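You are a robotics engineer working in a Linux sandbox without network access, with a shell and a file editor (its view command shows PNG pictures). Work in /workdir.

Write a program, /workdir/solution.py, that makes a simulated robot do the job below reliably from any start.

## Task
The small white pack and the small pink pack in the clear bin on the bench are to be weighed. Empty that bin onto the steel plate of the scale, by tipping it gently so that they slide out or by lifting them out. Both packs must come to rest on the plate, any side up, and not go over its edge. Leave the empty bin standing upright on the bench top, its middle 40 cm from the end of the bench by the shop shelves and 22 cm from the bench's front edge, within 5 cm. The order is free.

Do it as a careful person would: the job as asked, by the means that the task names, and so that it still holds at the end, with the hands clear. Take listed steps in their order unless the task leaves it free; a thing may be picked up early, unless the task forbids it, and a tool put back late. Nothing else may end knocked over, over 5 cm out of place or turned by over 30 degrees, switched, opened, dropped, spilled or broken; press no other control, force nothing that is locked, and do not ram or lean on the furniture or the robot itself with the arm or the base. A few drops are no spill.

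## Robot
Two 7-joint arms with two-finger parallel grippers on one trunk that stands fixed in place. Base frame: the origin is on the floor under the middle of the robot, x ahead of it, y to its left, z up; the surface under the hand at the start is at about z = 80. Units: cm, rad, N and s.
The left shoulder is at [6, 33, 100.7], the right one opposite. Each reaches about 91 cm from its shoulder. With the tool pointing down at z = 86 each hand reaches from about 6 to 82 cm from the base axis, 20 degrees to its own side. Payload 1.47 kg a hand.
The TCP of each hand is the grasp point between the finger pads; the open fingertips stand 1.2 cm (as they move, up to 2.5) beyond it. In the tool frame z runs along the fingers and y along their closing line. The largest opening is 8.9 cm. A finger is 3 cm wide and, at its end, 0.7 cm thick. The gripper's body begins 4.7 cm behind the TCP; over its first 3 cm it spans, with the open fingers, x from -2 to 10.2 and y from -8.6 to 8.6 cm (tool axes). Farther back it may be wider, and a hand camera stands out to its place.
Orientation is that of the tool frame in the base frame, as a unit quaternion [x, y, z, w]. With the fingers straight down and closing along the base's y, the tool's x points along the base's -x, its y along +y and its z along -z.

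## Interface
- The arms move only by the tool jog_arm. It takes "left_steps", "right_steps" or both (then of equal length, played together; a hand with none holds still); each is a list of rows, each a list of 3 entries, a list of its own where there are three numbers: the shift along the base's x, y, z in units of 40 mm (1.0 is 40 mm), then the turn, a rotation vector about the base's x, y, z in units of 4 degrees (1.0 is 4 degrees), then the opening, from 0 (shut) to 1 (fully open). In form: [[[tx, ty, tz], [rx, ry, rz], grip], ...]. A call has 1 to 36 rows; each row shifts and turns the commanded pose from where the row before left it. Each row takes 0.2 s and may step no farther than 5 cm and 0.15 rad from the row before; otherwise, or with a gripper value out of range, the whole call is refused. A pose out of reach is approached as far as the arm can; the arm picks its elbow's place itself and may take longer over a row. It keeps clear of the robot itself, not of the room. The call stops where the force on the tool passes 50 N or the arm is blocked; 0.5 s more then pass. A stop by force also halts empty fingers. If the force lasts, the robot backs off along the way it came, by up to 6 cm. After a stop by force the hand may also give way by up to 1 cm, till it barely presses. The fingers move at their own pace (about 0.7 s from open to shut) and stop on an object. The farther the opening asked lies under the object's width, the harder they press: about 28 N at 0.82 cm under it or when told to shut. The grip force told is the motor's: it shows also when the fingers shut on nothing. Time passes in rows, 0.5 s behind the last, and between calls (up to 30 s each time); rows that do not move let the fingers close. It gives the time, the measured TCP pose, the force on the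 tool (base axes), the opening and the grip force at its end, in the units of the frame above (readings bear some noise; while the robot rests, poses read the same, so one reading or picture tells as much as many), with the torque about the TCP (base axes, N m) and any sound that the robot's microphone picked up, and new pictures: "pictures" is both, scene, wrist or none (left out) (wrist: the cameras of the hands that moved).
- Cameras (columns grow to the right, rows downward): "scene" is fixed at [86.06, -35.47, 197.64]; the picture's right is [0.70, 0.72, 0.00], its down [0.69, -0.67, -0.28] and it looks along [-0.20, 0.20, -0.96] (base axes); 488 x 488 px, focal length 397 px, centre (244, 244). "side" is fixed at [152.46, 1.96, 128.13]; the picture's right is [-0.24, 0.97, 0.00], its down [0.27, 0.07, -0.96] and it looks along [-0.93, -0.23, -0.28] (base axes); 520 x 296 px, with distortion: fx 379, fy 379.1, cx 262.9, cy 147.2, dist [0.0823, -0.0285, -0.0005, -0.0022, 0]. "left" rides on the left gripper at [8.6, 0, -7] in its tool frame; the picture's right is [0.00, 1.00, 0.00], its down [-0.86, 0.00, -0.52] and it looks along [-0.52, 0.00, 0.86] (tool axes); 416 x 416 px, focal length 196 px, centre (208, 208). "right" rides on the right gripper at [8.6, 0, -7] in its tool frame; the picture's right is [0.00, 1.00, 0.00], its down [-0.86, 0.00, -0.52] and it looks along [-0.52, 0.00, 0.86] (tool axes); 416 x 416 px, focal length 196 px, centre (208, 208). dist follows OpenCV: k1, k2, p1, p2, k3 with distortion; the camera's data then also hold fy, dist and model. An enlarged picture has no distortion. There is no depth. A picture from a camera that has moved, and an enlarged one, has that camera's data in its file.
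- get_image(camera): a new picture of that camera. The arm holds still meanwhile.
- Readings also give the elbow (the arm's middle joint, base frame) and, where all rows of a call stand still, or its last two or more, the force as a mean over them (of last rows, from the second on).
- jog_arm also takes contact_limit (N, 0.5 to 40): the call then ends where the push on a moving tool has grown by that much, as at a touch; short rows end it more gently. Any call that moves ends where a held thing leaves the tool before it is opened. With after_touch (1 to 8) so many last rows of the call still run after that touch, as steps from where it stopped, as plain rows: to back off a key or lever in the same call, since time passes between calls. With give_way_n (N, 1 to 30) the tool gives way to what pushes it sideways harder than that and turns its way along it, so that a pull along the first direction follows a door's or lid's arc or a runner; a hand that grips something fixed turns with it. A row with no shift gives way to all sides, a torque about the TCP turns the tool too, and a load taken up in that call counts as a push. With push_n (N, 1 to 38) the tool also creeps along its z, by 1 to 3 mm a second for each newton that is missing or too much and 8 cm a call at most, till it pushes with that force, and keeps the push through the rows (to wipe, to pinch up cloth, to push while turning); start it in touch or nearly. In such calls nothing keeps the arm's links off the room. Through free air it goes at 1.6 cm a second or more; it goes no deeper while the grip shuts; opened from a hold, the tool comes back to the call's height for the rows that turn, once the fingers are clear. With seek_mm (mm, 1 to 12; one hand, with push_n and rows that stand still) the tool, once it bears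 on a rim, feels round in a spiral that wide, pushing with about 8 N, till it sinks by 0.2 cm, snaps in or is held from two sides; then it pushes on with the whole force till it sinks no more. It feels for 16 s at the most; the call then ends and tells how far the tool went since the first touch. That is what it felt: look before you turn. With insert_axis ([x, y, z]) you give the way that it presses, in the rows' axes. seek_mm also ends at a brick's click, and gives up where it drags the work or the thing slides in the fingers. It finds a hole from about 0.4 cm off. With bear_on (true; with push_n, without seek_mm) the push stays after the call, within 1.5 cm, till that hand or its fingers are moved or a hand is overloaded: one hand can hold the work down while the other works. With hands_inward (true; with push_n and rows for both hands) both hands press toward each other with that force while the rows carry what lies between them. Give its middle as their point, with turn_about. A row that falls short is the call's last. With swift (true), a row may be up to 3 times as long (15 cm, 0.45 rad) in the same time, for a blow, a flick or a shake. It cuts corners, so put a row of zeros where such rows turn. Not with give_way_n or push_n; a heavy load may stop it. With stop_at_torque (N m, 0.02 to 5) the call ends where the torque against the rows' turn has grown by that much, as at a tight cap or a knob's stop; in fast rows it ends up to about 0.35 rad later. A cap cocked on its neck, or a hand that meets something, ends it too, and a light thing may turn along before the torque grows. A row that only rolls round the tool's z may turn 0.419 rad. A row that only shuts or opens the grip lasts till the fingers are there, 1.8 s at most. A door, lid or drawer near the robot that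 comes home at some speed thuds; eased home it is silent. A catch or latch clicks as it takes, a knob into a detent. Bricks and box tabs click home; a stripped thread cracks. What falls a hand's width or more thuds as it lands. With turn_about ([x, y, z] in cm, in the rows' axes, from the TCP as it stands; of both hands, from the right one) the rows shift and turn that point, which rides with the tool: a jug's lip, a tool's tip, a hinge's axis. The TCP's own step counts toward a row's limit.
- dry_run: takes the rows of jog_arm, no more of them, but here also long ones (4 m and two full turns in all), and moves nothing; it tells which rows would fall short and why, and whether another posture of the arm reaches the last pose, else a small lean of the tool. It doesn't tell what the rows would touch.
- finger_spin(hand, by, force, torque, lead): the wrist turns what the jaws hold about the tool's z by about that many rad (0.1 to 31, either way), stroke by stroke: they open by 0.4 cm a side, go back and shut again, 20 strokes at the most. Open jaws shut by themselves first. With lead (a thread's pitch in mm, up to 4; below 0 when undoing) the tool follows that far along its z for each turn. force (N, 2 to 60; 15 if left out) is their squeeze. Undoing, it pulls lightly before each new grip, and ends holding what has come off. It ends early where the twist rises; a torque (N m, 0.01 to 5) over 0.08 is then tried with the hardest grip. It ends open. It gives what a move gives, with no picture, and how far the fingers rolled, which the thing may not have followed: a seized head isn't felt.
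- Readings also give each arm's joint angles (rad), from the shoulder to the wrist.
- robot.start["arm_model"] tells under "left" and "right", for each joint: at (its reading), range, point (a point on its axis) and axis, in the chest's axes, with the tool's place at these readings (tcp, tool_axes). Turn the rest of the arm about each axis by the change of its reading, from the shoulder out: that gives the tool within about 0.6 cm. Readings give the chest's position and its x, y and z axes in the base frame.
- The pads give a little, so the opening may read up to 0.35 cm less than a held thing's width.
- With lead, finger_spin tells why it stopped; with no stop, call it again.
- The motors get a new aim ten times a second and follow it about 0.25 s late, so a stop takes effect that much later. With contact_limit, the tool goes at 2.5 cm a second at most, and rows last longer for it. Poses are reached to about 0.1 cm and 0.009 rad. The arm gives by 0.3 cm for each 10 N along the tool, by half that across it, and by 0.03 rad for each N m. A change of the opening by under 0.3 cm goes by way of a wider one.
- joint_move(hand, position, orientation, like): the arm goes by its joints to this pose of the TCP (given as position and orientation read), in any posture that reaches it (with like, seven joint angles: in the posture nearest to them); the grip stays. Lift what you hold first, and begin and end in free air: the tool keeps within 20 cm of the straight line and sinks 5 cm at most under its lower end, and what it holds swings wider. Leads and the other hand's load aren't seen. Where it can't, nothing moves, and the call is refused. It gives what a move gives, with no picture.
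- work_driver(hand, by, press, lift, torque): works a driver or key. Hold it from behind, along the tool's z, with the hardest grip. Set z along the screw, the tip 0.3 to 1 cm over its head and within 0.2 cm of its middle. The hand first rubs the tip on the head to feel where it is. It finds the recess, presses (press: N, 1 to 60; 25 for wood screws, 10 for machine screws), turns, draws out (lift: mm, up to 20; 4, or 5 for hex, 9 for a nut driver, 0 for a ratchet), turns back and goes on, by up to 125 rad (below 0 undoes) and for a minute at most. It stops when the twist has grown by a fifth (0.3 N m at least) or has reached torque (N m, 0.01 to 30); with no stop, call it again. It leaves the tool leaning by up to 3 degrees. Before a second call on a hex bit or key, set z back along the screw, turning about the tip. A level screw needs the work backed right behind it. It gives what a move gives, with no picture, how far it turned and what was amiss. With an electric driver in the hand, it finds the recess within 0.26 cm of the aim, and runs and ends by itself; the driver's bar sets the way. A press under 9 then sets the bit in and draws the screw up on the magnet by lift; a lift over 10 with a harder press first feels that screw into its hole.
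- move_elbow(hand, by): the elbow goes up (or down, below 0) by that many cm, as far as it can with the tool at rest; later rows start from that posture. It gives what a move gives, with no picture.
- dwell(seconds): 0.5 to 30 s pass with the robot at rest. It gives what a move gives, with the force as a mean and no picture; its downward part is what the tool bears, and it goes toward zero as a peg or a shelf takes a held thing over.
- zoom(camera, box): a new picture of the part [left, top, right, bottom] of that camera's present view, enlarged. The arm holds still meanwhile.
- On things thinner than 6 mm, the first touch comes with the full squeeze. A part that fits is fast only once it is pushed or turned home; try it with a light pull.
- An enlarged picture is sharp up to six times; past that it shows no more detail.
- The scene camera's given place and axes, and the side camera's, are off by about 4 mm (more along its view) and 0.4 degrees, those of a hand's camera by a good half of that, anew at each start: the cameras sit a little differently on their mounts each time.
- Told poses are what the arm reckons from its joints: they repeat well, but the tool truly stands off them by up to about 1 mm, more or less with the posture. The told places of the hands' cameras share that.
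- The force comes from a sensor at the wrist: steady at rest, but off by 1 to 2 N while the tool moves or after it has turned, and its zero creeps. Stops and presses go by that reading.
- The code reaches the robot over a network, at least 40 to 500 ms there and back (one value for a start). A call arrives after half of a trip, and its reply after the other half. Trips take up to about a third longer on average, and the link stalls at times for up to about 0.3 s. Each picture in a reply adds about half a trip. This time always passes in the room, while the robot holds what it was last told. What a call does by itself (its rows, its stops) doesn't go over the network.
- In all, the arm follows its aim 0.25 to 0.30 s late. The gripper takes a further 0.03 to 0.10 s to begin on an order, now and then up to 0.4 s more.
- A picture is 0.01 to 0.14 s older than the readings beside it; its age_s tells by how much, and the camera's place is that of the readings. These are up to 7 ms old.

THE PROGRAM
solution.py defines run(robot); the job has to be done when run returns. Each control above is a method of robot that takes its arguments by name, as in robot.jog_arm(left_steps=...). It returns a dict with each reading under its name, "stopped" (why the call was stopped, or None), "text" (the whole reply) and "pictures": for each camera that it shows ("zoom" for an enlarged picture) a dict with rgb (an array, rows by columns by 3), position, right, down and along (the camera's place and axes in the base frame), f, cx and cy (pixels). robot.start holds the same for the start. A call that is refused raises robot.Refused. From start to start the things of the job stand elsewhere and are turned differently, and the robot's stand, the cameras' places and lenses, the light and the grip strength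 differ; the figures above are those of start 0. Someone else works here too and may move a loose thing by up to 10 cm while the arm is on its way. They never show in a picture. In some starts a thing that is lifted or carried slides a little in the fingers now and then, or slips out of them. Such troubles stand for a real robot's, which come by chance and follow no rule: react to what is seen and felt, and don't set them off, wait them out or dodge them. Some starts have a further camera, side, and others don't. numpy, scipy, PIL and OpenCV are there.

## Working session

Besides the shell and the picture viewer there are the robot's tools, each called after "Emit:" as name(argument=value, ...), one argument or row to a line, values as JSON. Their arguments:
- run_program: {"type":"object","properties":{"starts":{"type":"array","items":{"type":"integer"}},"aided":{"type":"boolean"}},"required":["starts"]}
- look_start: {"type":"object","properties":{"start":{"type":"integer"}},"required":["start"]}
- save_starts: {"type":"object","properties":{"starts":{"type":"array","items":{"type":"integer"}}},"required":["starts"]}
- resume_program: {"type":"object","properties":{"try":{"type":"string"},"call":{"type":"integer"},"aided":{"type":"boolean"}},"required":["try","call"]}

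Start 0 reads:
time: 0.0
left_position: [43.03, 17.05, 107.34]
left_orientation: [-0.001, 1.0, 0.0, -0.001]
left_wrist_force: [0.0, 0.0, 0.0]
left_moment: [0.0, 0.0, 0.0]
left_opening: 8.89
left_gripper_force: 0.1
left_joint angles: [0.641, -0.262, -0.201, 2.002, -0.052, 1.398, -2.686]
left_elbow: [4.48, 35.41, 130.3]
right_position: [34.64, -18.28, 116.53]
right_orientation: [0.0, 1.0, 0.0, 0.0]
right_wrist_force: [0.0, 0.0, 0.0]
right_moment: [0.0, 0.0, 0.0]
right_opening: 8.89
right_gripper_force: 0.0
right_joint angles: [1.215, -0.553, -0.475, 1.901, -0.246, 1.738, -2.381]
right_elbow: [4.3, -44.49, 128.12]
chest position: [0.01, 0.02, 100.7]
chest axes: [[1.0, -0.0002, 0.0], [0.0002, 1.0, 0.0], [0.0, 0.0, 1.0]]
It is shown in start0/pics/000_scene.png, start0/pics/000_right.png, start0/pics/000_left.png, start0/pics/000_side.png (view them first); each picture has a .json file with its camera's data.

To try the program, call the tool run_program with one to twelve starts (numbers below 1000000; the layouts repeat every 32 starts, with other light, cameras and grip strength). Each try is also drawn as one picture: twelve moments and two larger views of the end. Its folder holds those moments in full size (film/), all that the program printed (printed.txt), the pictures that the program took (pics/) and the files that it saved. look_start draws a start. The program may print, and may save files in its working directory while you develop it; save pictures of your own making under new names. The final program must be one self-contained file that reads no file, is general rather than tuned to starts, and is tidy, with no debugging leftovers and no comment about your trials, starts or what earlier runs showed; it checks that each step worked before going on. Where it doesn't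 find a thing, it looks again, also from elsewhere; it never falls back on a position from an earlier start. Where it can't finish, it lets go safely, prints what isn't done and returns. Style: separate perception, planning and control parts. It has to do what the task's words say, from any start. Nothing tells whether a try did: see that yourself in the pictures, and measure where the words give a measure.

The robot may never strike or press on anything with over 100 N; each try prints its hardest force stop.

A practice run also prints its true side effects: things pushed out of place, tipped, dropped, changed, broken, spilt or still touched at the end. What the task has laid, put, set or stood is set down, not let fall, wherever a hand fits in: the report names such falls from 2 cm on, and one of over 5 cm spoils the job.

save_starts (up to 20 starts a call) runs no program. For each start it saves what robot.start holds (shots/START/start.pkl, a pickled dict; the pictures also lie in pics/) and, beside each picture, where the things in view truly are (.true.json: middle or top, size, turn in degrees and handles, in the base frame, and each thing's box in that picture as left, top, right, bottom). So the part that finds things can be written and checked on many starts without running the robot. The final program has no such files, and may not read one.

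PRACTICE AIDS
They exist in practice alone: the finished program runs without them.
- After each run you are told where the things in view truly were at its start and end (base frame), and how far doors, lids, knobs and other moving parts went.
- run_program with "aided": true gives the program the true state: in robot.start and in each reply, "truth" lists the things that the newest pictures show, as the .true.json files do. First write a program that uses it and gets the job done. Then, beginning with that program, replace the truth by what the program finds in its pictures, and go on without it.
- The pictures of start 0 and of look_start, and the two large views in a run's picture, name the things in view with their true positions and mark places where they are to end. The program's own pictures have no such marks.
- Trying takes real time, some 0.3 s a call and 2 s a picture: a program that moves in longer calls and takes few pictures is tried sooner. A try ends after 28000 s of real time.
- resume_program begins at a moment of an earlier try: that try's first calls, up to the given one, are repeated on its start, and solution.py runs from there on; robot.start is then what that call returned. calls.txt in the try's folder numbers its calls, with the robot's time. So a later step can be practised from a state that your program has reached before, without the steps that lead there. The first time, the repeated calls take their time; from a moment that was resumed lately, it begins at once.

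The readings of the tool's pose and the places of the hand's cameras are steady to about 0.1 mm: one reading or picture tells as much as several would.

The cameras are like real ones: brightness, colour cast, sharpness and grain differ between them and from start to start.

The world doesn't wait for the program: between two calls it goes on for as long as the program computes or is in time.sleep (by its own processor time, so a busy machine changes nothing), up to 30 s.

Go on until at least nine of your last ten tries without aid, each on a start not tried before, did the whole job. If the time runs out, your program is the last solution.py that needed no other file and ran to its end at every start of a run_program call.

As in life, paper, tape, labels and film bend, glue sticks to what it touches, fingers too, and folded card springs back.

```bash
cd /workdir; ls -laR . | head -50; for f in start0/pics/*.json; do echo $f; cat $f; echo; done; nproc; free -g; python3 -c "import cv2, scipy, numpy; print(cv2.__version__, scipy.__version__, numpy.__version__)"; pip list 2>/dev/null
```

```text
.:
total 16
drwxr-xr-x  4 agent agent 4096 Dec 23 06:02 .
drwxr-xr-x 22 root  root  4096 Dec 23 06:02 ..
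drwxr-xr-x  2 agent agent 4096 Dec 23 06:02 pics
drwxr-xr-x  3 agent agent 4096 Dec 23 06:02 start0

./pics:
total 8
drwxr-xr-x 2 agent agent 4096 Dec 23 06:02 .
drwxr-xr-x 4 agent agent 4096 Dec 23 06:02 ..

./start0:
total 12
drwxr-xr-x 3 agent agent 4096 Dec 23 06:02 .
drwxr-xr-x 4 agent agent 4096 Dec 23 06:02 ..
drwxr-xr-x 2 agent agent 4096 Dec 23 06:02 pics

./start0/pics:
total 1344
drwxr-xr-x 2 agent agent   4096 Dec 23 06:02 .
drwxr-xr-x 3 agent agent   4096 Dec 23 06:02 ..
-rw-r--r-- 1 agent agent    192 Jan  1  1970 000_left.json
-rw-r--r-- 1 agent agent 361685 Jan  1  1970 000_left.png
-rw-r--r-- 1 agent agent    196 Jan  1  1970 000_right.json
-rw-r--r-- 1 agent agent 257443 Jan  1  1970 000_right.png
-rw-r--r-- 1 agent agent    194 Jan  1  1970 000_scene.json
-rw-r--r-- 1 agent agent 511606 Jan  1  1970 000_scene.png
-rw-r--r-- 1 agent agent    276 Jan  1  1970 000_side.json
-rw-r--r-- 1 agent agent 213658 Jan  1  1970 000_side.png
start0/pics/000_left.json
{"position": [34.4, 17.05, 114.39], "right": [-0.0019, 1.0, 0.0004], "down": [0.8562, 0.0014, 0.5166], "along": [0.5166, 0.0014, -0.8562], "f": 195.8, "cx": 208.0, "cy": 208.0, "age_s": 0.054}
start0/pics/000_right.json
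{"position": [26.04, -18.25, 123.55], "right": [-0.0005, 1.0, -0.0008], "down": [0.8555, 0.0009, 0.5178], "along": [0.5178, -0.0003, -0.8555], "f": 195.8, "cx": 208.0, "cy": 208.0, "age_s": 0.026}
start0/pics/000_scene.json
{"position": [86.06, -35.47, 197.64], "right": [0.6968, 0.7173, 0.0], "down": [0.6876, -0.668, -0.2844], "along": [-0.204, 0.1982, -0.9587], "f": 397.2, "cx": 244.0, "cy": 244.0, "age_s": 0.044}
start0/pics/000_side.json
{"position": [152.46, 1.96, 128.13], "right": [-0.2398, 0.9708, 0.0], "down": [0.2744, 0.0678, -0.9592], "along": [-0.9312, -0.2301, -0.2827], "f": 379.0, "cx": 262.9, "cy": 147.2, "fy": 379.1, "dist": [0.0823, -0.0285, -0.0005, -0.0022, 0], "model": "radial", "age_s": 0.046}
2
               total        used        free      shared  buff/cache   available
Mem:               3           0           3           0           0           3
Swap:              0           0           0
4.12.0 1.16.1 2.3.5
```

View /workdir/start0/pics/000_scene.png

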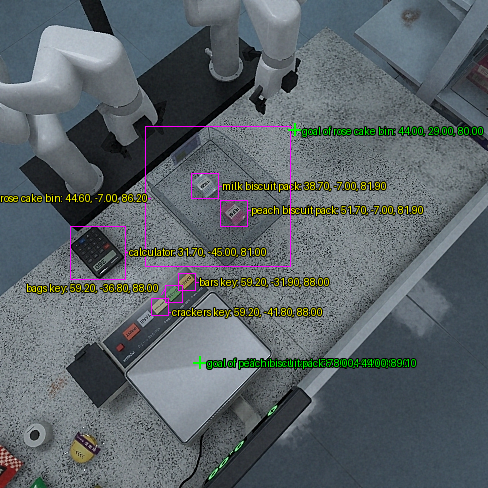

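View /workdir/start0/pics/000_right.png

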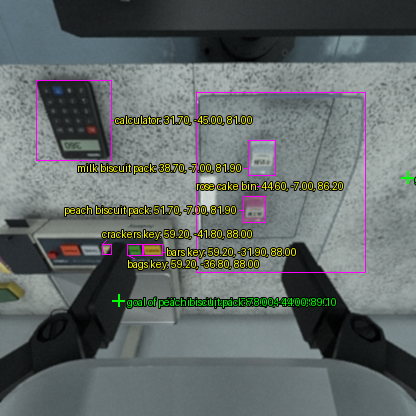

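View /workdir/start0/pics/000_left.png

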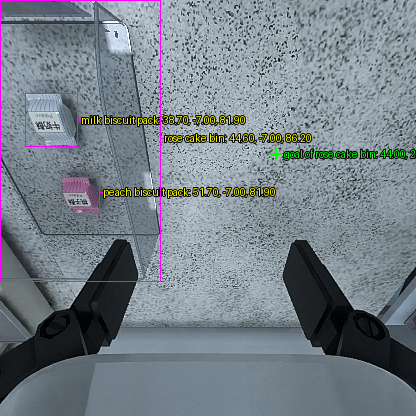

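View /workdir/start0/pics/000_side.png

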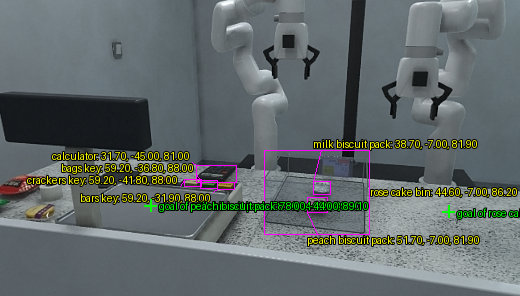

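Emit:
save_starts(
  starts=[0,1,2,3,4,5,6,7,8,9,10,11,12,13,14,15,16,17,18,19],
)

```text
shots/0: start.pkl, pics/000_scene.true.json, pics/000_right.true.json, pics/000_left.true.json, pics/000_side.true.json
shots/1: start.pkl, pics/000_scene.true.json, pics/000_right.true.json, pics/000_left.true.json, pics/000_side.true.json
shots/2: start.pkl, pics/000_scene.true.json, pics/000_right.true.json, pics/000_left.true.json, pics/000_side.true.json
shots/3: start.pkl, pics/000_scene.true.json, pics/000_right.true.json, pics/000_left.true.json, pics/000_side.true.json
shots/4: start.pkl, pics/000_scene.true.json, pics/000_right.true.json, pics/000_left.true.json, pics/000_side.true.json
shots/5: start.pkl, pics/000_scene.true.json, pics/000_right.true.json, pics/000_left.true.json, pics/000_side.true.json
shots/6: start.pkl, pics/000_scene.true.json, pics/000_right.true.json, pics/000_left.true.json, pics/000_side.true.json
shots/7: start.pkl, pics/000_scene.true.json, pics/000_right.true.json, pics/000_left.true.json, pics/000_side.true.json
shots/8: start.pkl, pics/000_scene.true.json, pics/000_right.true.json, pics/000_left.true.json, pics/000_side.true.json
shots/9: start.pkl, pics/000_scene.true.json, pics/000_right.true.json, pics/000_left.true.json, pics/000_side.true.json
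shots/10: start.pkl, pics/000_scene.true.json, pics/000_right.true.json, pics/000_left.true.json, pics/000_side.true.json
shots/11: start.pkl, pics/000_scene.true.json, pics/000_right.true.json, pics/000_left.true.json, pics/000_side.true.json
shots/12: start.pkl, pics/000_scene.true.json, pics/000_right.true.json, pics/000_left.true.json, pics/000_side.true.json
shots/13: start.pkl, pics/000_scene.true.json, pics/000_right.true.json, pics/000_left.true.json, pics/000_side.true.json
shots/14: start.pkl, pics/000_scene.true.json, pics/000_right.true.json, pics/000_left.true.json, pics/000_side.true.json
shots/15: start.pkl, pics/000_scene.true.json, pics/000_right.true.json, pics/000_left.true.json, pics/000_side.true.json
shots/16: start.pkl, pics/000_scene.true.json, pics/000_right.true.json, pics/000_left.true.json, pics/000_side.true.json
shots/17: start.pkl, pics/000_scene.true.json, pics/000_right.true.json, pics/000_left.true.json, pics/000_side.true.json
shots/18: start.pkl, pics/000_scene.true.json, pics/000_right.true.json, pics/000_left.true.json, pics/000_side.true.json
shots/19: start.pkl, pics/000_scene.true.json, pics/000_right.true.json, pics/000_left.true.json, pics/000_side.true.json
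```

Emit:
save_starts(
  starts=[20,21,22,23,24,25,26,27,28,29,30,31],
)

```text
shots/20: start.pkl, pics/000_scene.true.json, pics/000_right.true.json, pics/000_left.true.json, pics/000_side.true.json
shots/21: start.pkl, pics/000_scene.true.json, pics/000_right.true.json, pics/000_left.true.json, pics/000_side.true.json
shots/22: start.pkl, pics/000_scene.true.json, pics/000_right.true.json, pics/000_left.true.json, pics/000_side.true.json
shots/23: start.pkl, pics/000_scene.true.json, pics/000_right.true.json, pics/000_left.true.json, pics/000_side.true.json
shots/24: start.pkl, pics/000_scene.true.json, pics/000_right.true.json, pics/000_left.true.json, pics/000_side.true.json
shots/25: start.pkl, pics/000_scene.true.json, pics/000_right.true.json, pics/000_left.true.json, pics/000_side.true.json
shots/26: start.pkl, pics/000_scene.true.json, pics/000_right.true.json, pics/000_left.true.json, pics/000_side.true.json
shots/27: start.pkl, pics/000_scene.true.json, pics/000_right.true.json, pics/000_left.true.json, pics/000_side.true.json
shots/28: start.pkl, pics/000_scene.true.json, pics/000_right.true.json, pics/000_left.true.json, pics/000_side.true.json
shots/29: start.pkl, pics/000_scene.true.json, pics/000_right.true.json, pics/000_left.true.json, pics/000_side.true.json
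shots/30: start.pkl, pics/000_scene.true.json, pics/000_right.true.json, pics/000_left.true.json, pics/000_side.true.json
shots/31: start.pkl, pics/000_scene.true.json, pics/000_right.true.json, pics/000_left.true.json, pics/000_side.true.json
```

```bash
cd /workdir; ls shots/0 shots/0/pics; cat shots/0/pics/000_scene.true.json; echo; python3 -c "
import pickle
d=pickle.load(open('shots/0/start.pkl','rb'))
for k,v in d.items():
    if k=='pictures':
        for c,p in v.items(): print(c,{a:(b if a!='rgb' else b.shape) for a,b in p.items()})
    else: print(k,repr(v))
"
```

```text
shots/0:
pics
start.pkl

shots/0/pics:
000_left.json
000_left.png
000_left.true.json
000_right.json
000_right.png
000_right.true.json
000_scene.json
000_scene.png
000_scene.true.json
000_side.json
000_side.png
000_side.true.json
{"time_s": 0.0, "things": [{"name": "milk biscuit pack", "centre": [38.7, -7.0, 81.9], "size": [4.7, 3.0, 7.3], "yaw": -90.0, "tilt": 90, "foot_top_z": [80.4, 83.4], "box": [191, 173, 218, 198]}, {"name": "scale platter", "top": [78.0, -44.0, 89.1], "size": [30.0, 22.0], "yaw": -90.0}, {"name": "peach biscuit pack", "centre": [51.7, -7.0, 81.9], "size": [4.7, 3.0, 7.3], "yaw": -90.0, "tilt": 90, "foot_top_z": [80.4, 83.4], "box": [220, 200, 247, 226]}, {"name": "rose cake bin", "centre": [44.6, -7.0, 86.2], "size": [26.6, 35.9, 12.4], "yaw": -90.0, "tilt": 0, "foot_top_z": [80.0, 92.4], "box": [145, 126, 290, 266]}, {"name": "weighing bench", "top": [36.0, -21.0, 80.0], "size": [172.0, 25.0], "yaw": -90.0}, {"name": "bars key", "centre": [59.2, -31.9, 88.0], "moves": "slides", "axis": [0.0, 0.0, -1.0], "now": -0.0, "shut_open": [0.0, 0.3], "box": [178, 273, 195, 290]}, {"name": "bags key", "centre": [59.2, -36.8, 88.0], "moves": "slides", "axis": [0.0, 0.0, -1.0], "now":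 -0.0, "shut_open": [0.0, 0.3], "box": [165, 285, 182, 302]}, {"name": "crackers key", "centre": [59.2, -41.8, 88.0], "moves": "slides", "axis": [0.0, 0.0, -1.0], "now": -0.0, "shut_open": [0.0, 0.3], "box": [151, 298, 168, 315]}, {"name": "calculator", "centre": [31.7, -45.0, 81.0], "size": [10.0, 14.5, 2.0], "yaw": -90.0, "tilt": 0, "foot_top_z": [80.0, 82.0], "box": [70, 226, 125, 279]}]}
stopped None
text 'time: 0.0\nleft_position: [43.03, 17.05, 107.34]\nleft_orientation: [-0.001, 1.0, 0.0, -0.001]\nleft_wrist_force: [0.0, 0.0, 0.0]\nleft_moment: [0.0, 0.0, 0.0]\nleft_opening: 8.89\nleft_gripper_force: 0.1\nleft_joint angles: [0.641, -0.262, -0.201, 2.002, -0.052, 1.398, -2.686]\nleft_elbow: [4.48, 35.41, 130.3]\nright_position: [34.64, -18.28, 116.53]\nright_orientation: [0.0, 1.0, 0.0, 0.0]\nright_wrist_force: [0.0, 0.0, 0.0]\nright_moment: [0.0, 0.0, 0.0]\nright_opening: 8.89\nright_gripper_force: 0.0\nright_joint angles: [1.215, -0.553, -0.475, 1.901, -0.246, 1.738, -2.381]\nright_elbow: [4.3, -44.49, 128.12]\nchest position: [0.01, 0.02, 100.7]\nchest axes: [[1.0, -0.0002, 0.0], [0.0002, 1.0, 0.0], [0.0, 0.0, 1.0]]'
time 0.0
left_position [43.03, 17.05, 107.34]
left_orientation [-0.001, 1.0, 0.0, -0.001]
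left_wrist_force [0.0, 0.0, 0.0]
left_moment [0.0, 0.0, 0.0]
left_opening 8.89
left_gripper_force 0.1
left_joint angles [0.641, -0.262, -0.201, 2.002, -0.052, 1.398, -2.686]
left_elbow [4.48, 35.41, 130.3]
right_position [34.64, -18.28, 116.53]
right_orientation [0.0, 1.0, 0.0, 0.0]
right_wrist_force [0.0, 0.0, 0.0]
right_moment [0.0, 0.0, 0.0]
right_opening 8.89
right_gripper_force 0.0
right_joint angles [1.215, -0.553, -0.475, 1.901, -0.246, 1.738, -2.381]
right_elbow [4.3, -44.49, 128.12]
chest position [0.01, 0.02, 100.7]
chest axes [[1.0, -0.0002, 0.0], [0.0002, 1.0, 0.0], [0.0, 0.0, 1.0]]
scene {'position': array([ 86.06, -35.47, 197.64]), 'right': array([0.6968, 0.7173, 0.    ]), 'down': array([ 0.6876, -0.668 , -0.2844]), 'along': array([-0.204 ,  0.1982, -0.9587]), 'f': 397.2, 'cx': 244.0, 'cy': 244.0, 'age_s': 0.044, 'rgb': (488, 488, 3)}
right {'position': array([ 26.04, -18.25, 123.55]), 'right': array([-5.e-04,  1.e+00, -8.e-04]), 'down': array([0.8555, 0.0009, 0.5178]), 'along': array([ 5.178e-01, -3.000e-04, -8.555e-01]), 'f': 195.8, 'cx': 208.0, 'cy': 208.0, 'age_s': 0.026, 'rgb': (416, 416, 3)}
left {'position': array([ 34.4 ,  17.05, 114.39]), 'right': array([-1.9e-03,  1.0e+00,  4.0e-04]), 'down': array([0.8562, 0.0014, 0.5166]), 'along': array([ 0.5166,  0.0014, -0.8562]), 'f': 195.8, 'cx': 208.0, 'cy': 208.0, 'age_s': 0.054, 'rgb': (416, 416, 3)}
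side {'position': array([152.46,   1.96, 128.13]), 'right': array([-0.2398,  0.9708,  0.    ]), 'down': array([ 0.2744,  0.0678, -0.9592]), 'along': array([-0.9312, -0.2301, -0.2827]), 'f': 379.0, 'cx': 262.9, 'cy': 147.2, 'fy': 379.1, 'dist': array([ 0.0823, -0.0285, -0.0005, -0.0022,  0.    ]), 'model': 'radial', 'age_s': 0.046, 'rgb': (296, 520, 3)}
arm_model {'left': {'at': [0.63984, -0.26145, -0.20141, 2.00172, -0.05253, 1.39783, -2.68641], 'range': [[-3.05433, 3.05433], [-2.02458, 2.05949], [-3.05433, 3.05433], [-0.05236, 3.15905], [-3.05433, 3.05433], [-1.65806, 3.10669], [-3.05433, 3.05433]], 'point': [[6.0, 33.0, 0.0], [6.0, 33.0, 0.0], [-0.08, 37.52, 28.3], [4.54, 35.4, 29.63], [36.24, 20.38, 31.32], [36.24, 20.38, 31.32], [43.05, 17.05, 21.61]], 'axis': [[0.0, 0.0, -1.0], [0.597, 0.8022, 0.0], [0.2073, -0.1543, -0.966], [0.4298, 0.9014, -0.0517], [-0.8851, 0.432, 0.1734], [0.4386, 0.8987, 0.0001], [0.0012, -0.0006, 1.0]], 'slides': [False, False, False, False, False, False, False], 'tcp': [43.04, 17.06, 6.63], 'tool_axes': [[-1.0, -0.0011, 0.0012], [-0.0011, 1.0, 0.0006], [-0.0012, 0.0006, -1.0]]}, 'right': {'at': [1.21457, -0.55344, -0.4749, 1.90084, -0.24644, 1.73817, -2.38098], 'range': [[-3.05433, 3.05433], [-2.02458, 2.05949], [-3.05433, 3.05433], [-0.05236, 3.15905], [-3.05433, 3.05433], [-1.65806, 3.10669], [-3.05433, 3.05433]], 'point': [[6.0, -33.0, 0.0], [6.0, -33.0, 0.0], [0.63, -47.43, 24.93], [4.26, -44.55, 27.38], [29.13, -23.5, 40.5], [29.13, -23.5, 40.5], [34.64, -18.27, 30.8]], 'axis': [[0.0, 0.0, 1.0], [-0.9372, 0.3487, 0.0], [-0.1833, -0.4926, 0.8507], [-0.6978, 0.6747, 0.2403], [0.7145, 0.6796, 0.1665], [-0.6892, 0.7246, -0.0002], [0.0001, -0.0002, -1.0]], 'slides': [False, False, False, False, False, False, False], 'tcp': [34.64, -18.27, 15.82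], 'tool_axes': [[-1.0, 0.0002, -0.0001], [0.0002, 1.0, -0.0002], [0.0001, -0.0002, -1.0]]}}
```

```bash
cd /workdir; python3 -c "
import pickle,json
for s in range(32):
    d=pickle.load(open(f'shots/{s}/start.pkl','rb'))
    T={}
    for c in ['scene','right','left','side']:
        try:
            for t in json.load(open(f'shots/{s}/pics/000_{c}.true.json'))['things']: T[t['name']]=t
        except Exception as e: pass
    print('==',s,list(d['pictures'].keys()),d['left_position'],d['right_position'],d['chest position'],d['pictures']['scene']['position'],d['pictures']['scene']['f'],d['pictures']['left']['f'])
    for n,t in T.items():
        if 'key' in n: continue
        print('   ',n,t.get('centre',t.get('top')),t['size'],t['yaw'],t.get('tilt'),t.get('foot_top_z'))
"
```

```text
== 0 ['scene', 'right', 'left', 'side'] [43.03, 17.05, 107.34] [34.64, -18.28, 116.53] [0.01, 0.02, 100.7] [ 86.06 -35.47 197.64] 397.2 195.8
    milk biscuit pack [38.7, -7.0, 81.9] [4.7, 3.0, 7.3] -90.0 90 [80.4, 83.4]
    scale platter [78.0, -44.0, 89.1] [30.0, 22.0] -90.0 None None
    peach biscuit pack [51.7, -7.0, 81.9] [4.7, 3.0, 7.3] -90.0 90 [80.4, 83.4]
    rose cake bin [44.6, -7.0, 86.2] [26.6, 35.9, 12.4] -90.0 0 [80.0, 92.4]
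    weighing bench [36.0, -21.0, 80.0] [172.0, 25.0] -90.0 None None
    calculator [31.7, -45.0, 81.0] [10.0, 14.5, 2.0] -90.0 0 [80.0, 82.0]
== 1 ['scene', 'right', 'left', 'side'] [34.06, 19.16, 115.01] [37.36, -11.76, 112.85] [-0.0, -0.01, 100.7] [ 81.08 -18.29 197.22] 437.0 195.8
    milk biscuit pack [39.0, 9.1, 81.9] [4.7, 3.0, 7.3] -90.0 90 [80.4, 83.4]
    scale platter [73.0, -39.0, 89.1] [30.0, 22.0] -90.0 None None
    peach biscuit pack [52.0, 9.1, 81.9] [4.7, 3.0, 7.3] -90.0 90 [80.4, 83.4]
    rose cake bin [44.9, 9.1, 86.2] [26.6, 35.9, 12.4] -90.0 0 [80.0, 92.4]
    weighing bench [31.0, -16.0, 80.0] [172.0, 25.0] -90.0 None None
    calculator [32.0, -28.9, 81.0] [10.0, 14.5, 2.0] -90.0 0 [80.0, 82.0]
== 2 ['scene', 'right', 'left', 'side'] [35.68, 16.11, 109.12] [35.74, -16.02, 115.79] [-0.01, -0.01, 100.7] [ 71.87 -11.15 202.25] 434.2 195.8
    milk biscuit pack [44.0, -1.4, 81.9] [4.7, 3.0, 7.3] -90.0 90 [80.4, 83.4]
    scale platter [78.0, -44.0, 89.1] [30.0, 22.0] -90.0 None None
    peach biscuit pack [57.0, -1.4, 81.9] [4.7, 3.0, 7.3] -90.0 90 [80.4, 83.4]
    rose cake bin [49.9, -1.4, 86.2] [26.6, 35.9, 12.4] -90.0 0 [80.0, 92.4]
    weighing bench [36.0, -21.0, 80.0] [172.0, 25.0] -90.0 None None
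    calculator [37.0, -39.4, 81.0] [10.0, 14.5, 2.0] -90.0 0 [80.0, 82.0]
== 3 ['scene', 'right', 'left', 'side'] [34.36, 18.76, 114.23] [36.55, -14.09, 109.5] [0.0, 0.02, 100.69] [ 39.39 -22.09 201.11] 358.1 195.8
    milk biscuit pack [49.0, 3.0, 81.9] [4.7, 3.0, 7.3] -90.0 90 [80.4, 83.4]
    scale platter [83.0, -44.0, 89.1] [30.0, 22.0] -90.0 None None
    peach biscuit pack [62.0, 3.0, 81.9] [4.7, 3.0, 7.3] -90.0 90 [80.4, 83.4]
    rose cake bin [54.9, 3.0, 86.2] [26.6, 35.9, 12.4] -90.0 0 [80.0, 92.4]
    weighing bench [41.0, -21.0, 80.0] [172.0, 25.0] -90.0 None None
    calculator [42.0, -35.0, 81.0] [10.0, 14.5, 2.0] -90.0 0 [80.0, 82.0]
== 4 ['scene', 'right', 'left', 'side'] [35.45, 16.64, 117.84] [35.24, -17.03, 111.86] [0.0, -0.02, 100.69] [ 87.96  16.41 195.23] 355.5 195.8
    milk biscuit pack [49.0, -3.3, 81.9] [4.7, 3.0, 7.3] -90.0 90 [80.4, 83.4]
    scale platter [83.0, -44.0, 89.1] [30.0, 22.0] -90.0 None None
    peach biscuit pack [62.0, -3.3, 81.9] [4.7, 3.0, 7.3] -90.0 90 [80.4, 83.4]
    rose cake bin [54.9, -3.3, 86.2] [26.6, 35.9, 12.4] -90.0 0 [80.0, 92.4]
    weighing bench [41.0, -21.0, 80.0] [172.0, 25.0] -90.0 None None
    calculator [42.0, -41.3, 81.0] [10.0, 14.5, 2.0] -90.0 0 [80.0, 82.0]
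== 5 ['scene', 'right', 'left', 'side'] [35.67, 16.02, 110.55] [36.29, -14.68, 111.34] [0.01, -0.01, 100.72] [ 46.05 -21.67 202.31] 387.5 195.8
    milk biscuit pack [49.0, 2.0, 81.9] [4.7, 3.0, 7.3] -90.0 90 [80.4, 83.4]
    scale platter [83.0, -44.0, 89.1] [30.0, 22.0] -90.0 None None
    peach biscuit pack [62.0, 2.0, 81.9] [4.7, 3.0, 7.3] -90.0 90 [80.4, 83.4]
    rose cake bin [54.9, 2.0, 86.2] [26.6, 35.9, 12.4] -90.0 0 [80.0, 92.4]
    weighing bench [41.0, -21.0, 80.0] [172.0, 25.0] -90.0 None None
    calculator [42.0, -36.0, 81.0] [10.0, 14.5, 2.0] -90.0 0 [80.0, 82.0]
== 6 ['scene', 'right', 'left', 'side'] [35.78, 15.99, 117.98] [34.57, -18.42, 117.9] [0.0, -0.0, 100.69] [ 66.17  -1.14 204.99] 370.4 195.8
    milk biscuit pack [41.9, -2.0, 81.9] [4.7, 3.0, 7.3] -90.0 90 [80.4, 83.4]
    scale platter [83.0, -39.0, 89.1] [30.0, 22.0] -90.0 None None
    peach biscuit pack [54.9, -2.0, 81.9] [4.7, 3.0, 7.3] -90.0 90 [80.4, 83.4]
    rose cake bin [47.8, -2.0, 86.2] [26.6, 35.9, 12.4] -90.0 0 [80.0, 92.4]
    weighing bench [41.0, -16.0, 80.0] [172.0, 25.0] -90.0 None None
    calculator [34.9, -40.0, 81.0] [10.0, 14.5, 2.0] -90.0 0 [80.0, 82.0]
== 7 ['scene', 'right', 'left', 'side'] [35.75, 16.02, 114.64] [36.89, -13.12, 108.91] [-0.0, 0.02, 100.7] [ 56.86 -16.35 205.81] 367.4 195.8
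    milk biscuit pack [35.6, -2.0, 81.9] [4.7, 3.0, 7.3] -90.0 90 [80.4, 83.4]
    scale platter [78.0, -39.0, 89.1] [30.0, 22.0] -90.0 None None
    peach biscuit pack [48.6, -2.0, 81.9] [4.7, 3.0, 7.3] -90.0 90 [80.4, 83.4]
    rose cake bin [41.5, -2.0, 86.2] [26.6, 35.9, 12.4] -90.0 0 [80.0, 92.4]
    weighing bench [36.0, -16.0, 80.0] [172.0, 25.0] -90.0 None None
    calculator [28.6, -40.0, 81.0] [10.0, 14.5, 2.0] -90.0 0 [80.0, 82.0]
== 8 ['scene', 'right', 'left', 'side'] [35.01, 17.59, 112.62] [37.09, -12.54, 117.67] [0.0, 0.0, 100.7] [ 68.19  14.96 198.05] 376.5 195.8
    milk biscuit pack [49.0, 6.9, 81.9] [4.7, 3.0, 7.3] -90.0 90 [80.4, 83.4]
    scale platter [83.0, -44.0, 89.1] [30.0, 22.0] -90.0 None None
    peach biscuit pack [62.0, 6.9, 81.9] [4.7, 3.0, 7.3] -90.0 90 [80.4, 83.4]
    rose cake bin [54.9, 6.9, 86.2] [26.6, 35.9, 12.4] -90.0 0 [80.0, 92.4]
    weighing bench [41.0, -21.0, 80.0] [172.0, 25.0] -90.0 None None
    calculator [42.0, -31.1, 81.0] [10.0, 14.5, 2.0] -90.0 0 [80.0, 82.0]
== 9 ['scene', 'right', 'left', 'side'] [38.9, 4.3, 105.07] [39.52, -24.07, 107.63] [0.0, -0.01, 100.7] [4.1100e+01 3.0000e-02 2.0429e+02] 367.2 195.8
    milk biscuit pack [40.3, -12.0, 81.9] [4.7, 3.0, 7.3] -90.0 90 [80.4, 83.4]
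    scale platter [78.0, -49.0, 89.1] [30.0, 22.0] -90.0 None None
    peach biscuit pack [53.3, -12.0, 81.9] [4.7, 3.0, 7.3] -90.0 90 [80.4, 83.4]
    rose cake bin [46.2, -12.0, 86.2] [26.6, 35.9, 12.4] -90.0 0 [80.0, 92.4]
    weighing bench [36.0, -26.0, 80.0] [172.0, 25.0] -90.0 None None
    calculator [33.3, -50.0, 81.0] [10.0, 14.5, 2.0] -90.0 0 [80.0, 82.0]
== 10 ['scene', 'right', 'left', 'side'] [38.18, 8.67, 113.69] [37.61, -26.9, 113.05] [0.0, 0.01, 100.7] [ 60.61  14.36 200.  ] 393.8 195.8
    milk biscuit pack [48.5, -12.0, 81.9] [4.7, 3.0, 7.3] -90.0 90 [80.4, 83.4]
    scale platter [78.0, -49.0, 89.1] [30.0, 22.0] -90.0 None None
    peach biscuit pack [61.5, -12.0, 81.9] [4.7, 3.0, 7.3] -90.0 90 [80.4, 83.4]
    rose cake bin [54.4, -12.0, 86.2] [26.6, 35.9, 12.4] -90.0 0 [80.0, 92.4]
    weighing bench [36.0, -26.0, 80.0] [172.0, 25.0] -90.0 None None
    calculator [41.5, -50.0, 81.0] [10.0, 14.5, 2.0] -90.0 0 [80.0, 82.0]
== 11 ['scene', 'right', 'left', 'side'] [40.28, 22.78, 111.43] [36.27, -14.76, 114.91] [-0.01, 0.01, 100.69] [ 45.71  -9.09 202.43] 436.4 195.8
    milk biscuit pack [44.0, 6.8, 81.9] [4.7, 3.0, 7.3] -90.0 90 [80.4, 83.4]
    scale platter [78.0, -44.0, 89.1] [30.0, 22.0] -90.0 None None
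    peach biscuit pack [57.0, 6.8, 81.9] [4.7, 3.0, 7.3] -90.0 90 [80.4, 83.4]
    rose cake bin [49.9, 6.8, 86.2] [26.6, 35.9, 12.4] -90.0 0 [80.0, 92.4]
    weighing bench [36.0, -21.0, 80.0] [172.0, 25.0] -90.0 None None
    calculator [37.0, -31.2, 81.0] [10.0, 14.5, 2.0] -90.0 0 [80.0, 82.0]
== 12 ['scene', 'right', 'left', 'side'] [37.51, 11.19, 107.34] [40.33, -22.65, 110.01] [-0.0, -0.02, 100.7] [ 95.13 -22.65 231.25] 603.6 195.8
    milk biscuit pack [43.6, -7.0, 81.9] [4.7, 3.0, 7.3] -90.0 90 [80.4, 83.4]Traceback (most recent call last):
  File "<string>", line 13, in <module>
    print('   ',n,t.get('centre',t.get('top')),t['size'],t['yaw'],t.get('tilt'),t.get('foot_top_z'))
                                               ~^^^^^^^^
KeyError: 'size'
```

```bash
cd /workdir; mkdir -p dev; cat > dev/mont.py <<'E'
import pickle,sys,numpy as np,cv2
def mont(ims,n):
    h=max(i.shape[0] for i in ims);w=max(i.shape[1] for i in ims)
    rows=(len(ims)+n-1)//n
    M=np.zeros((rows*h,n*w,3),np.uint8)
    for k,i in enumerate(ims): M[k//n*h:k//n*h+i.shape[0],k%n*w:k%n*w+i.shape[1]]=i
    return M
if __name__=='__main__':
  for g in range(4):
    ims=[]
    for s in range(g*8,g*8+8):
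        d=pickle.load(open(f'shots/{s}/start.pkl','rb'))
        i=d['pictures']['scene']['rgb'][:,:,::-1].copy()
        cv2.putText(i,str(s),(5,25),0,0.8,(0,255,255),2)
        ims.append(i)
    cv2.imwrite(f'dev/scene{g}.png',mont(ims,4))
E
python3 dev/mont.py
```

```text
(no output)
```

```bash
cd /workdir; python3 -c "
import pickle,json
for s in range(12,32):
    d=pickle.load(open(f'shots/{s}/start.pkl','rb'))
    T={}
    for c in ['scene','right','left','side']:
        try:
            for t in json.load(open(f'shots/{s}/pics/000_{c}.true.json'))['things']: T[t['name']]=t
        except Exception as e: pass
    print('==',s,list(d['pictures'].keys()),d['left_position'],d['right_position'],d['pictures']['scene']['position'],d['pictures']['scene']['f'],d['pictures']['scene']['rgb'].shape,d['pictures']['scene'].get('dist'))
    for n,t in T.items():
        if 'key' in n: continue
        print('   ',n,t.get('centre',t.get('top')),t.get('size'),t.get('yaw'),t.get('tilt'))
"
```

```text
== 12 ['scene', 'right', 'left', 'side'] [37.51, 11.19, 107.34] [40.33, -22.65, 110.01] [ 95.13 -22.65 231.25] 603.6 (488, 488, 3) None
    milk biscuit pack [43.6, -7.0, 81.9] [4.7, 3.0, 7.3] -90.0 90
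    scale platter [73.0, -44.0, 88.9] None None None
    peach biscuit pack [56.6, -7.0, 81.9] [4.7, 3.0, 7.3] -90.0 90
    rose cake bin [49.5, -7.0, 86.2] [26.6, 35.9, 12.4] -90.0 0
    weighing bench [31.0, -21.0, 80.0] [172.0, 25.0] -90.0 None
    calculator [36.6, -45.0, 81.0] [10.0, 14.5, 2.0] -90.0 0
    scale power switch [55.4, -56.3, 88.5] None None None
    price scale [71.1, -49.0, 99.2] [42.0, 47.2, 38.5] -90.0 0
== 13 ['scene', 'right', 'left', 'side'] [40.78, 21.91, 108.21] [37.86, -9.89, 108.62] [ 70.73 -15.08 201.92] 340.9 (488, 488, 3) None
    milk biscuit pack [49.0, 13.4, 81.9] [4.7, 3.0, 7.3] -90.0 90
    scale platter [83.0, -39.0, 89.1] [30.0, 22.0] -90.0 None
    peach biscuit pack [62.0, 13.4, 81.9] [4.7, 3.0, 7.3] -90.0 90
    rose cake bin [54.9, 13.4, 86.2] [26.6, 35.9, 12.4] -90.0 0
    weighing bench [41.0, -16.0, 80.0] [172.0, 25.0] -90.0 None
    calculator [42.0, -24.6, 81.0] [10.0, 14.5, 2.0] -90.0 0
== 14 ['scene', 'right', 'left', 'side'] [36.37, 14.55, 115.29] [35.1, -17.3, 112.86] [ 69.99  -3.4  203.05] 399.3 (488, 488, 3) None
    milk biscuit pack [40.6, -2.0, 81.9] [4.7, 3.0, 7.3] -90.0 90
    scale platter [78.0, -39.0, 89.1] [30.0, 22.0] -90.0 None
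    peach biscuit pack [53.6, -2.0, 81.9] [4.7, 3.0, 7.3] -90.0 90
    rose cake bin [46.5, -2.0, 86.2] [26.6, 35.9, 12.4] -90.0 0
    weighing bench [36.0, -16.0, 80.0] [172.0, 25.0] -90.0 None
    calculator [33.6, -40.0, 81.0] [10.0, 14.5, 2.0] -90.0 0
== 15 ['scene', 'right', 'left', 'side'] [34.65, 18.26, 113.29] [36.53, -14.18, 115.52] [ 50.19 -27.85 202.65] 382.4 (488, 488, 3) None
    milk biscuit pack [49.0, 4.5, 81.9] [4.7, 3.0, 7.3] -90.0 90
    scale platter [83.0, -49.0, 89.1] [30.0, 22.0] -90.0 None
    peach biscuit pack [62.0, 4.5, 81.9] [4.7, 3.0, 7.3] -90.0 90
    rose cake bin [54.9, 4.5, 86.2] [26.6, 35.9, 12.4] -90.0 0
    weighing bench [41.0, -26.0, 80.0] [172.0, 25.0] -90.0 None
    calculator [42.0, -33.5, 81.0] [10.0, 14.5, 2.0] -90.0 0
== 16 ['scene', 'right', 'left', 'side'] [33.73, 19.9, 117.85] [49.6, -8.57, 108.21] [ 57.15 -18.56 202.31] 350.6 (488, 488, 3) None
    milk biscuit pack [44.0, 12.1, 81.9] [4.7, 3.0, 7.3] -90.0 90
    scale platter [78.0, -39.0, 89.1] [30.0, 22.0] -90.0 None
    peach biscuit pack [57.0, 12.1, 81.9] [4.7, 3.0, 7.3] -90.0 90
    rose cake bin [49.9, 12.1, 86.2] [26.6, 35.9, 12.4] -90.0 0
    weighing bench [36.0, -16.0, 80.0] [172.0, 25.0] -90.0 None
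    calculator [37.0, -25.9, 81.0] [10.0, 14.5, 2.0] -90.0 0
== 17 ['scene', 'right', 'left', 'side'] [37.21, 12.23, 109.03] [42.64, -25.14, 111.23] [ 55.11  10.27 201.02] 387.4 (488, 488, 3) None
    milk biscuit pack [39.0, -7.4, 81.9] [4.7, 3.0, 7.3] -90.0 90
    scale platter [73.0, -49.0, 88.9] None None None
    peach biscuit pack [52.0, -7.4, 81.9] [4.7, 3.0, 7.3] -90.0 90
    rose cake bin [44.9, -7.4, 86.2] [26.6, 35.9, 12.4] -90.0 0
    weighing bench [31.0, -26.0, 80.0] [172.0, 25.0] -90.0 None
    calculator [32.0, -45.4, 81.0] [10.0, 14.5, 2.0] -90.0 0
    price scale [71.1, -54.0, 99.2] [42.0, 47.2, 38.5] -90.0 0
    scale power switch [55.4, -61.3, 88.5] None None None
== 18 ['scene', 'right', 'left', 'side'] [37.08, 12.58, 115.5] [35.41, -16.74, 114.58] [ 77.19  -6.17 201.97] 385.3 (488, 488, 3) None
    milk biscuit pack [49.0, -2.4, 81.9] [4.7, 3.0, 7.3] -90.0 90
    scale platter [83.0, -44.0, 89.1] [30.0, 22.0] -90.0 None
    peach biscuit pack [62.0, -2.4, 81.9] [4.7, 3.0, 7.3] -90.0 90
    rose cake bin [54.9, -2.4, 86.2] [26.6, 35.9, 12.4] -90.0 0
    weighing bench [41.0, -21.0, 80.0] [172.0, 25.0] -90.0 None
    calculator [42.0, -40.4, 81.0] [10.0, 14.5, 2.0] -90.0 0
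== 19 ['scene', 'right', 'left', 'side'] [35.59, 16.47, 114.4] [41.74, -25.58, 117.56] [ 50.58 -20.06 203.66] 378.5 (488, 488, 3) None
    milk biscuit pack [44.0, -2.5, 81.9] [4.7, 3.0, 7.3] -90.0 90
    scale platter [78.0, -44.0, 89.1] [30.0, 22.0] -90.0 None
    peach biscuit pack [57.0, -2.5, 81.9] [4.7, 3.0, 7.3] -90.0 90
    rose cake bin [49.9, -2.5, 86.2] [26.6, 35.9, 12.4] -90.0 0
    weighing bench [36.0, -21.0, 80.0] [172.0, 25.0] -90.0 None
    calculator [37.0, -40.5, 81.0] [10.0, 14.5, 2.0] -90.0 0
== 20 ['scene', 'right', 'left', 'side'] [33.31, 20.6, 115.77] [37.7, -10.65, 111.44] [ 98.63 -14.06 194.74] 432.7 (488, 488, 3) None
    milk biscuit pack [49.0, 8.5, 81.9] [4.7, 3.0, 7.3] -90.0 90
    scale platter [83.0, -44.0, 89.1] [30.0, 22.0] -90.0 None
    peach biscuit pack [62.0, 8.5, 81.9] [4.7, 3.0, 7.3] -90.0 90
    rose cake bin [54.9, 8.5, 86.2] [26.6, 35.9, 12.4] -90.0 0
    weighing bench [41.0, -21.0, 80.0] [172.0, 25.0] -90.0 None
    calculator [42.0, -29.5, 81.0] [10.0, 14.5, 2.0] -90.0 0
== 21 ['scene', 'right', 'left', 'side'] [37.59, 10.94, 114.93] [36.61, -13.82, 117.26] [ 74.11 -28.94 201.93] 343.9 (488, 488, 3) None
    milk biscuit pack [49.0, 3.2, 81.9] [4.7, 3.0, 7.3] -90.0 90
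    scale platter [83.0, -49.0, 89.1] [30.0, 22.0] -90.0 None
    peach biscuit pack [62.0, 3.2, 81.9] [4.7, 3.0, 7.3] -90.0 90
    rose cake bin [54.9, 3.2, 86.2] [26.6, 35.9, 12.4] -90.0 0
    weighing bench [41.0, -26.0, 80.0] [172.0, 25.0] -90.0 None
    calculator [42.0, -34.8, 81.0] [10.0, 14.5, 2.0] -90.0 0
== 22 ['scene', 'right', 'left', 'side'] [37.11, 12.5, 115.28] [41.52, -20.46, 107.63] [ 87.09  -1.2  195.17] 368.3 (488, 488, 3) None
    milk biscuit pack [39.0, 0.9, 81.9] [4.7, 3.0, 7.3] -90.0 90
    scale platter [73.0, -49.0, 89.1] [30.0, 22.0] -90.0 None
    peach biscuit pack [52.0, 0.9, 81.9] [4.7, 3.0, 7.3] -90.0 90
    rose cake bin [44.9, 0.9, 86.2] [26.6, 35.9, 12.4] -90.0 0
    weighing bench [31.0, -26.0, 80.0] [172.0, 25.0] -90.0 None
    calculator [32.0, -37.1, 81.0] [10.0, 14.5, 2.0] -90.0 0
== 23 ['scene', 'right', 'left', 'side'] [38.65, 25.4, 111.2] [38.0, -9.33, 110.82] [ 84.23 -11.34 196.4 ] 425.4 (488, 488, 3) None
    milk biscuit pack [39.0, 12.4, 81.9] [4.7, 3.0, 7.3] -90.0 90
    scale platter [73.0, -44.0, 89.1] [30.0, 22.0] -90.0 None
    peach biscuit pack [52.0, 12.4, 81.9] [4.7, 3.0, 7.3] -90.0 90
    rose cake bin [44.9, 12.4, 86.2] [26.6, 35.9, 12.4] -90.0 0
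    weighing bench [31.0, -21.0, 80.0] [172.0, 25.0] -90.0 None
    calculator [32.0, -25.6, 81.0] [10.0, 14.5, 2.0] -90.0 0
== 24 ['scene', 'right', 'left', 'side'] [35.11, 17.21, 114.58] [45.07, -19.79, 107.13] [ 88.91 -19.89 231.77] 638.7 (488, 488, 3) None
    milk biscuit pack [39.0, 8.0, 81.9] [4.7, 3.0, 7.3] -90.0 90
    scale platter [73.0, -44.0, 88.9] None None None
    peach biscuit pack [52.0, 8.0, 81.9] [4.7, 3.0, 7.3] -90.0 90
    rose cake bin [44.9, 8.0, 86.2] [26.6, 35.9, 12.4] -90.0 0
    weighing bench [31.0, -21.0, 80.0] [172.0, 25.0] -90.0 None
    calculator [32.0, -30.0, 81.0] [10.0, 14.5, 2.0] -90.0 0
    price scale [71.1, -49.0, 99.2] [42.0, 47.2, 38.5] -90.0 0
    scale power switch [55.4, -56.3, 88.5] None None None
== 25 ['scene', 'right', 'left', 'side'] [42.04, 19.33, 108.85] [37.37, -11.91, 114.02] [ 96.21 -34.85 194.85] 386.1 (488, 488, 3) None
    milk biscuit pack [49.0, 7.8, 81.9] [4.7, 3.0, 7.3] -90.0 90
    scale platter [83.0, -49.0, 89.1] [30.0, 22.0] -90.0 None
    peach biscuit pack [62.0, 7.8, 81.9] [4.7, 3.0, 7.3] -90.0 90
    rose cake bin [54.9, 7.8, 86.2] [26.6, 35.9, 12.4] -90.0 0
    weighing bench [41.0, -26.0, 80.0] [172.0, 25.0] -90.0 None
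    calculator [42.0, -30.2, 81.0] [10.0, 14.5, 2.0] -90.0 0
== 26 ['scene', 'right', 'left', 'side'] [41.23, 21.07, 109.01] [36.8, -13.42, 112.3] [ 93.33 -11.19 194.8 ] 415.6 (488, 488, 3) None
    milk biscuit pack [44.0, 11.3, 81.9] [4.7, 3.0, 7.3] -90.0 90
    scale platter [78.0, -44.0, 89.1] [30.0, 22.0] -90.0 None
    peach biscuit pack [57.0, 11.3, 81.9] [4.7, 3.0, 7.3] -90.0 90
    rose cake bin [49.9, 11.3, 86.2] [26.6, 35.9, 12.4] -90.0 0
    weighing bench [36.0, -21.0, 80.0] [172.0, 25.0] -90.0 None
    calculator [37.0, -26.7, 81.0] [10.0, 14.5, 2.0] -90.0 0
== 27 ['scene', 'right', 'left', 'side'] [33.33, 20.59, 114.36] [38.79, -5.22, 113.09] [ 62.19 -21.35 201.19] 360.6 (488, 488, 3) None
    milk biscuit pack [39.0, 16.0, 81.9] [4.7, 3.0, 7.3] -90.0 90
    scale platter [73.0, -39.0, 89.1] [30.0, 22.0] -90.0 None
    peach biscuit pack [52.0, 16.0, 81.9] [4.7, 3.0, 7.3] -90.0 90
    rose cake bin [44.9, 16.0, 86.2] [26.6, 35.9, 12.4] -90.0 0
    weighing bench [31.0, -16.0, 80.0] [172.0, 25.0] -90.0 None
    calculator [32.0, -22.0, 81.0] [10.0, 14.5, 2.0] -90.0 0
== 28 ['scene', 'right', 'left', 'side'] [36.32, 14.69, 113.69] [35.91, -15.64, 110.35] [ 86.01 -28.74 198.83] 376.8 (488, 488, 3) None
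    milk biscuit pack [49.0, 0.8, 81.9] [4.7, 3.0, 7.3] -90.0 90
    scale platter [83.0, -44.0, 89.1] [30.0, 22.0] -90.0 None
    peach biscuit pack [62.0, 0.8, 81.9] [4.7, 3.0, 7.3] -90.0 90
    rose cake bin [54.9, 0.8, 86.2] [26.6, 35.9, 12.4] -90.0 0
    weighing bench [41.0, -21.0, 80.0] [172.0, 25.0] -90.0 None
    calculator [42.0, -37.2, 81.0] [10.0, 14.5, 2.0] -90.0 0
== 29 ['scene', 'right', 'left', 'side'] [38.44, 7.58, 116.79] [33.97, -19.3, 115.05] [ 74.41 -28.06 203.32] 338.9 (488, 488, 3) None
    milk biscuit pack [34.7, -7.0, 81.9] [4.7, 3.0, 7.3] -90.0 90
    scale platter [78.0, -44.0, 89.1] [30.0, 22.0] -90.0 None
    peach biscuit pack [47.7, -7.0, 81.9] [4.7, 3.0, 7.3] -90.0 90
    rose cake bin [40.6, -7.0, 86.2] [26.6, 35.9, 12.4] -90.0 0
    weighing bench [36.0, -21.0, 80.0] [172.0, 25.0] -90.0 None
    calculator [27.7, -45.0, 81.0] [10.0, 14.5, 2.0] -90.0 0
== 30 ['scene', 'right', 'left', 'side'] [38.44, 7.53, 117.09] [48.07, -44.04, 108.85] [ 45.88 -46.67 200.88] 479.1 (488, 488, 3) None
    milk biscuit pack [39.0, -15.6, 81.9] [4.7, 3.0, 7.3] -90.0 90
    scale platter [73.0, -49.0, 88.9] None None None
    peach biscuit pack [52.0, -15.6, 81.9] [4.7, 3.0, 7.3] -90.0 90
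    rose cake bin [44.9, -15.6, 86.2] [26.6, 35.9, 12.4] -90.0 0
    weighing bench [31.0, -26.0, 80.0] [172.0, 25.0] -90.0 None
    scale power switch [55.4, -61.3, 88.5] None None None
    price scale [71.1, -54.0, 99.2] [42.0, 47.2, 38.5] -90.0 0
    calculator [32.0, -53.6, 81.0] [10.0, 14.5, 2.0] -90.0 0
    label roll lid [55.9, -70.1, 88.2] None None None
    label roll [57.4, -69.7, 84.1] [5.6, 5.5, 4.2] -90.0 0
== 31 ['scene', 'right', 'left', 'side'] [36.73, 13.61, 115.33] [36.89, -13.19, 112.23] [ 87.57 -28.   195.15] 436.5 (488, 488, 3) None
    milk biscuit pack [39.0, 0.8, 81.9] [4.7, 3.0, 7.3] -90.0 90
    scale platter [73.0, -44.0, 89.1] [30.0, 22.0] -90.0 None
    peach biscuit pack [52.0, 0.8, 81.9] [4.7, 3.0, 7.3] -90.0 90
    rose cake bin [44.9, 0.8, 86.2] [26.6, 35.9, 12.4] -90.0 0
    weighing bench [31.0, -21.0, 80.0] [172.0, 25.0] -90.0 None
    calculator [32.0, -37.2, 81.0] [10.0, 14.5, 2.0] -90.0 0
```

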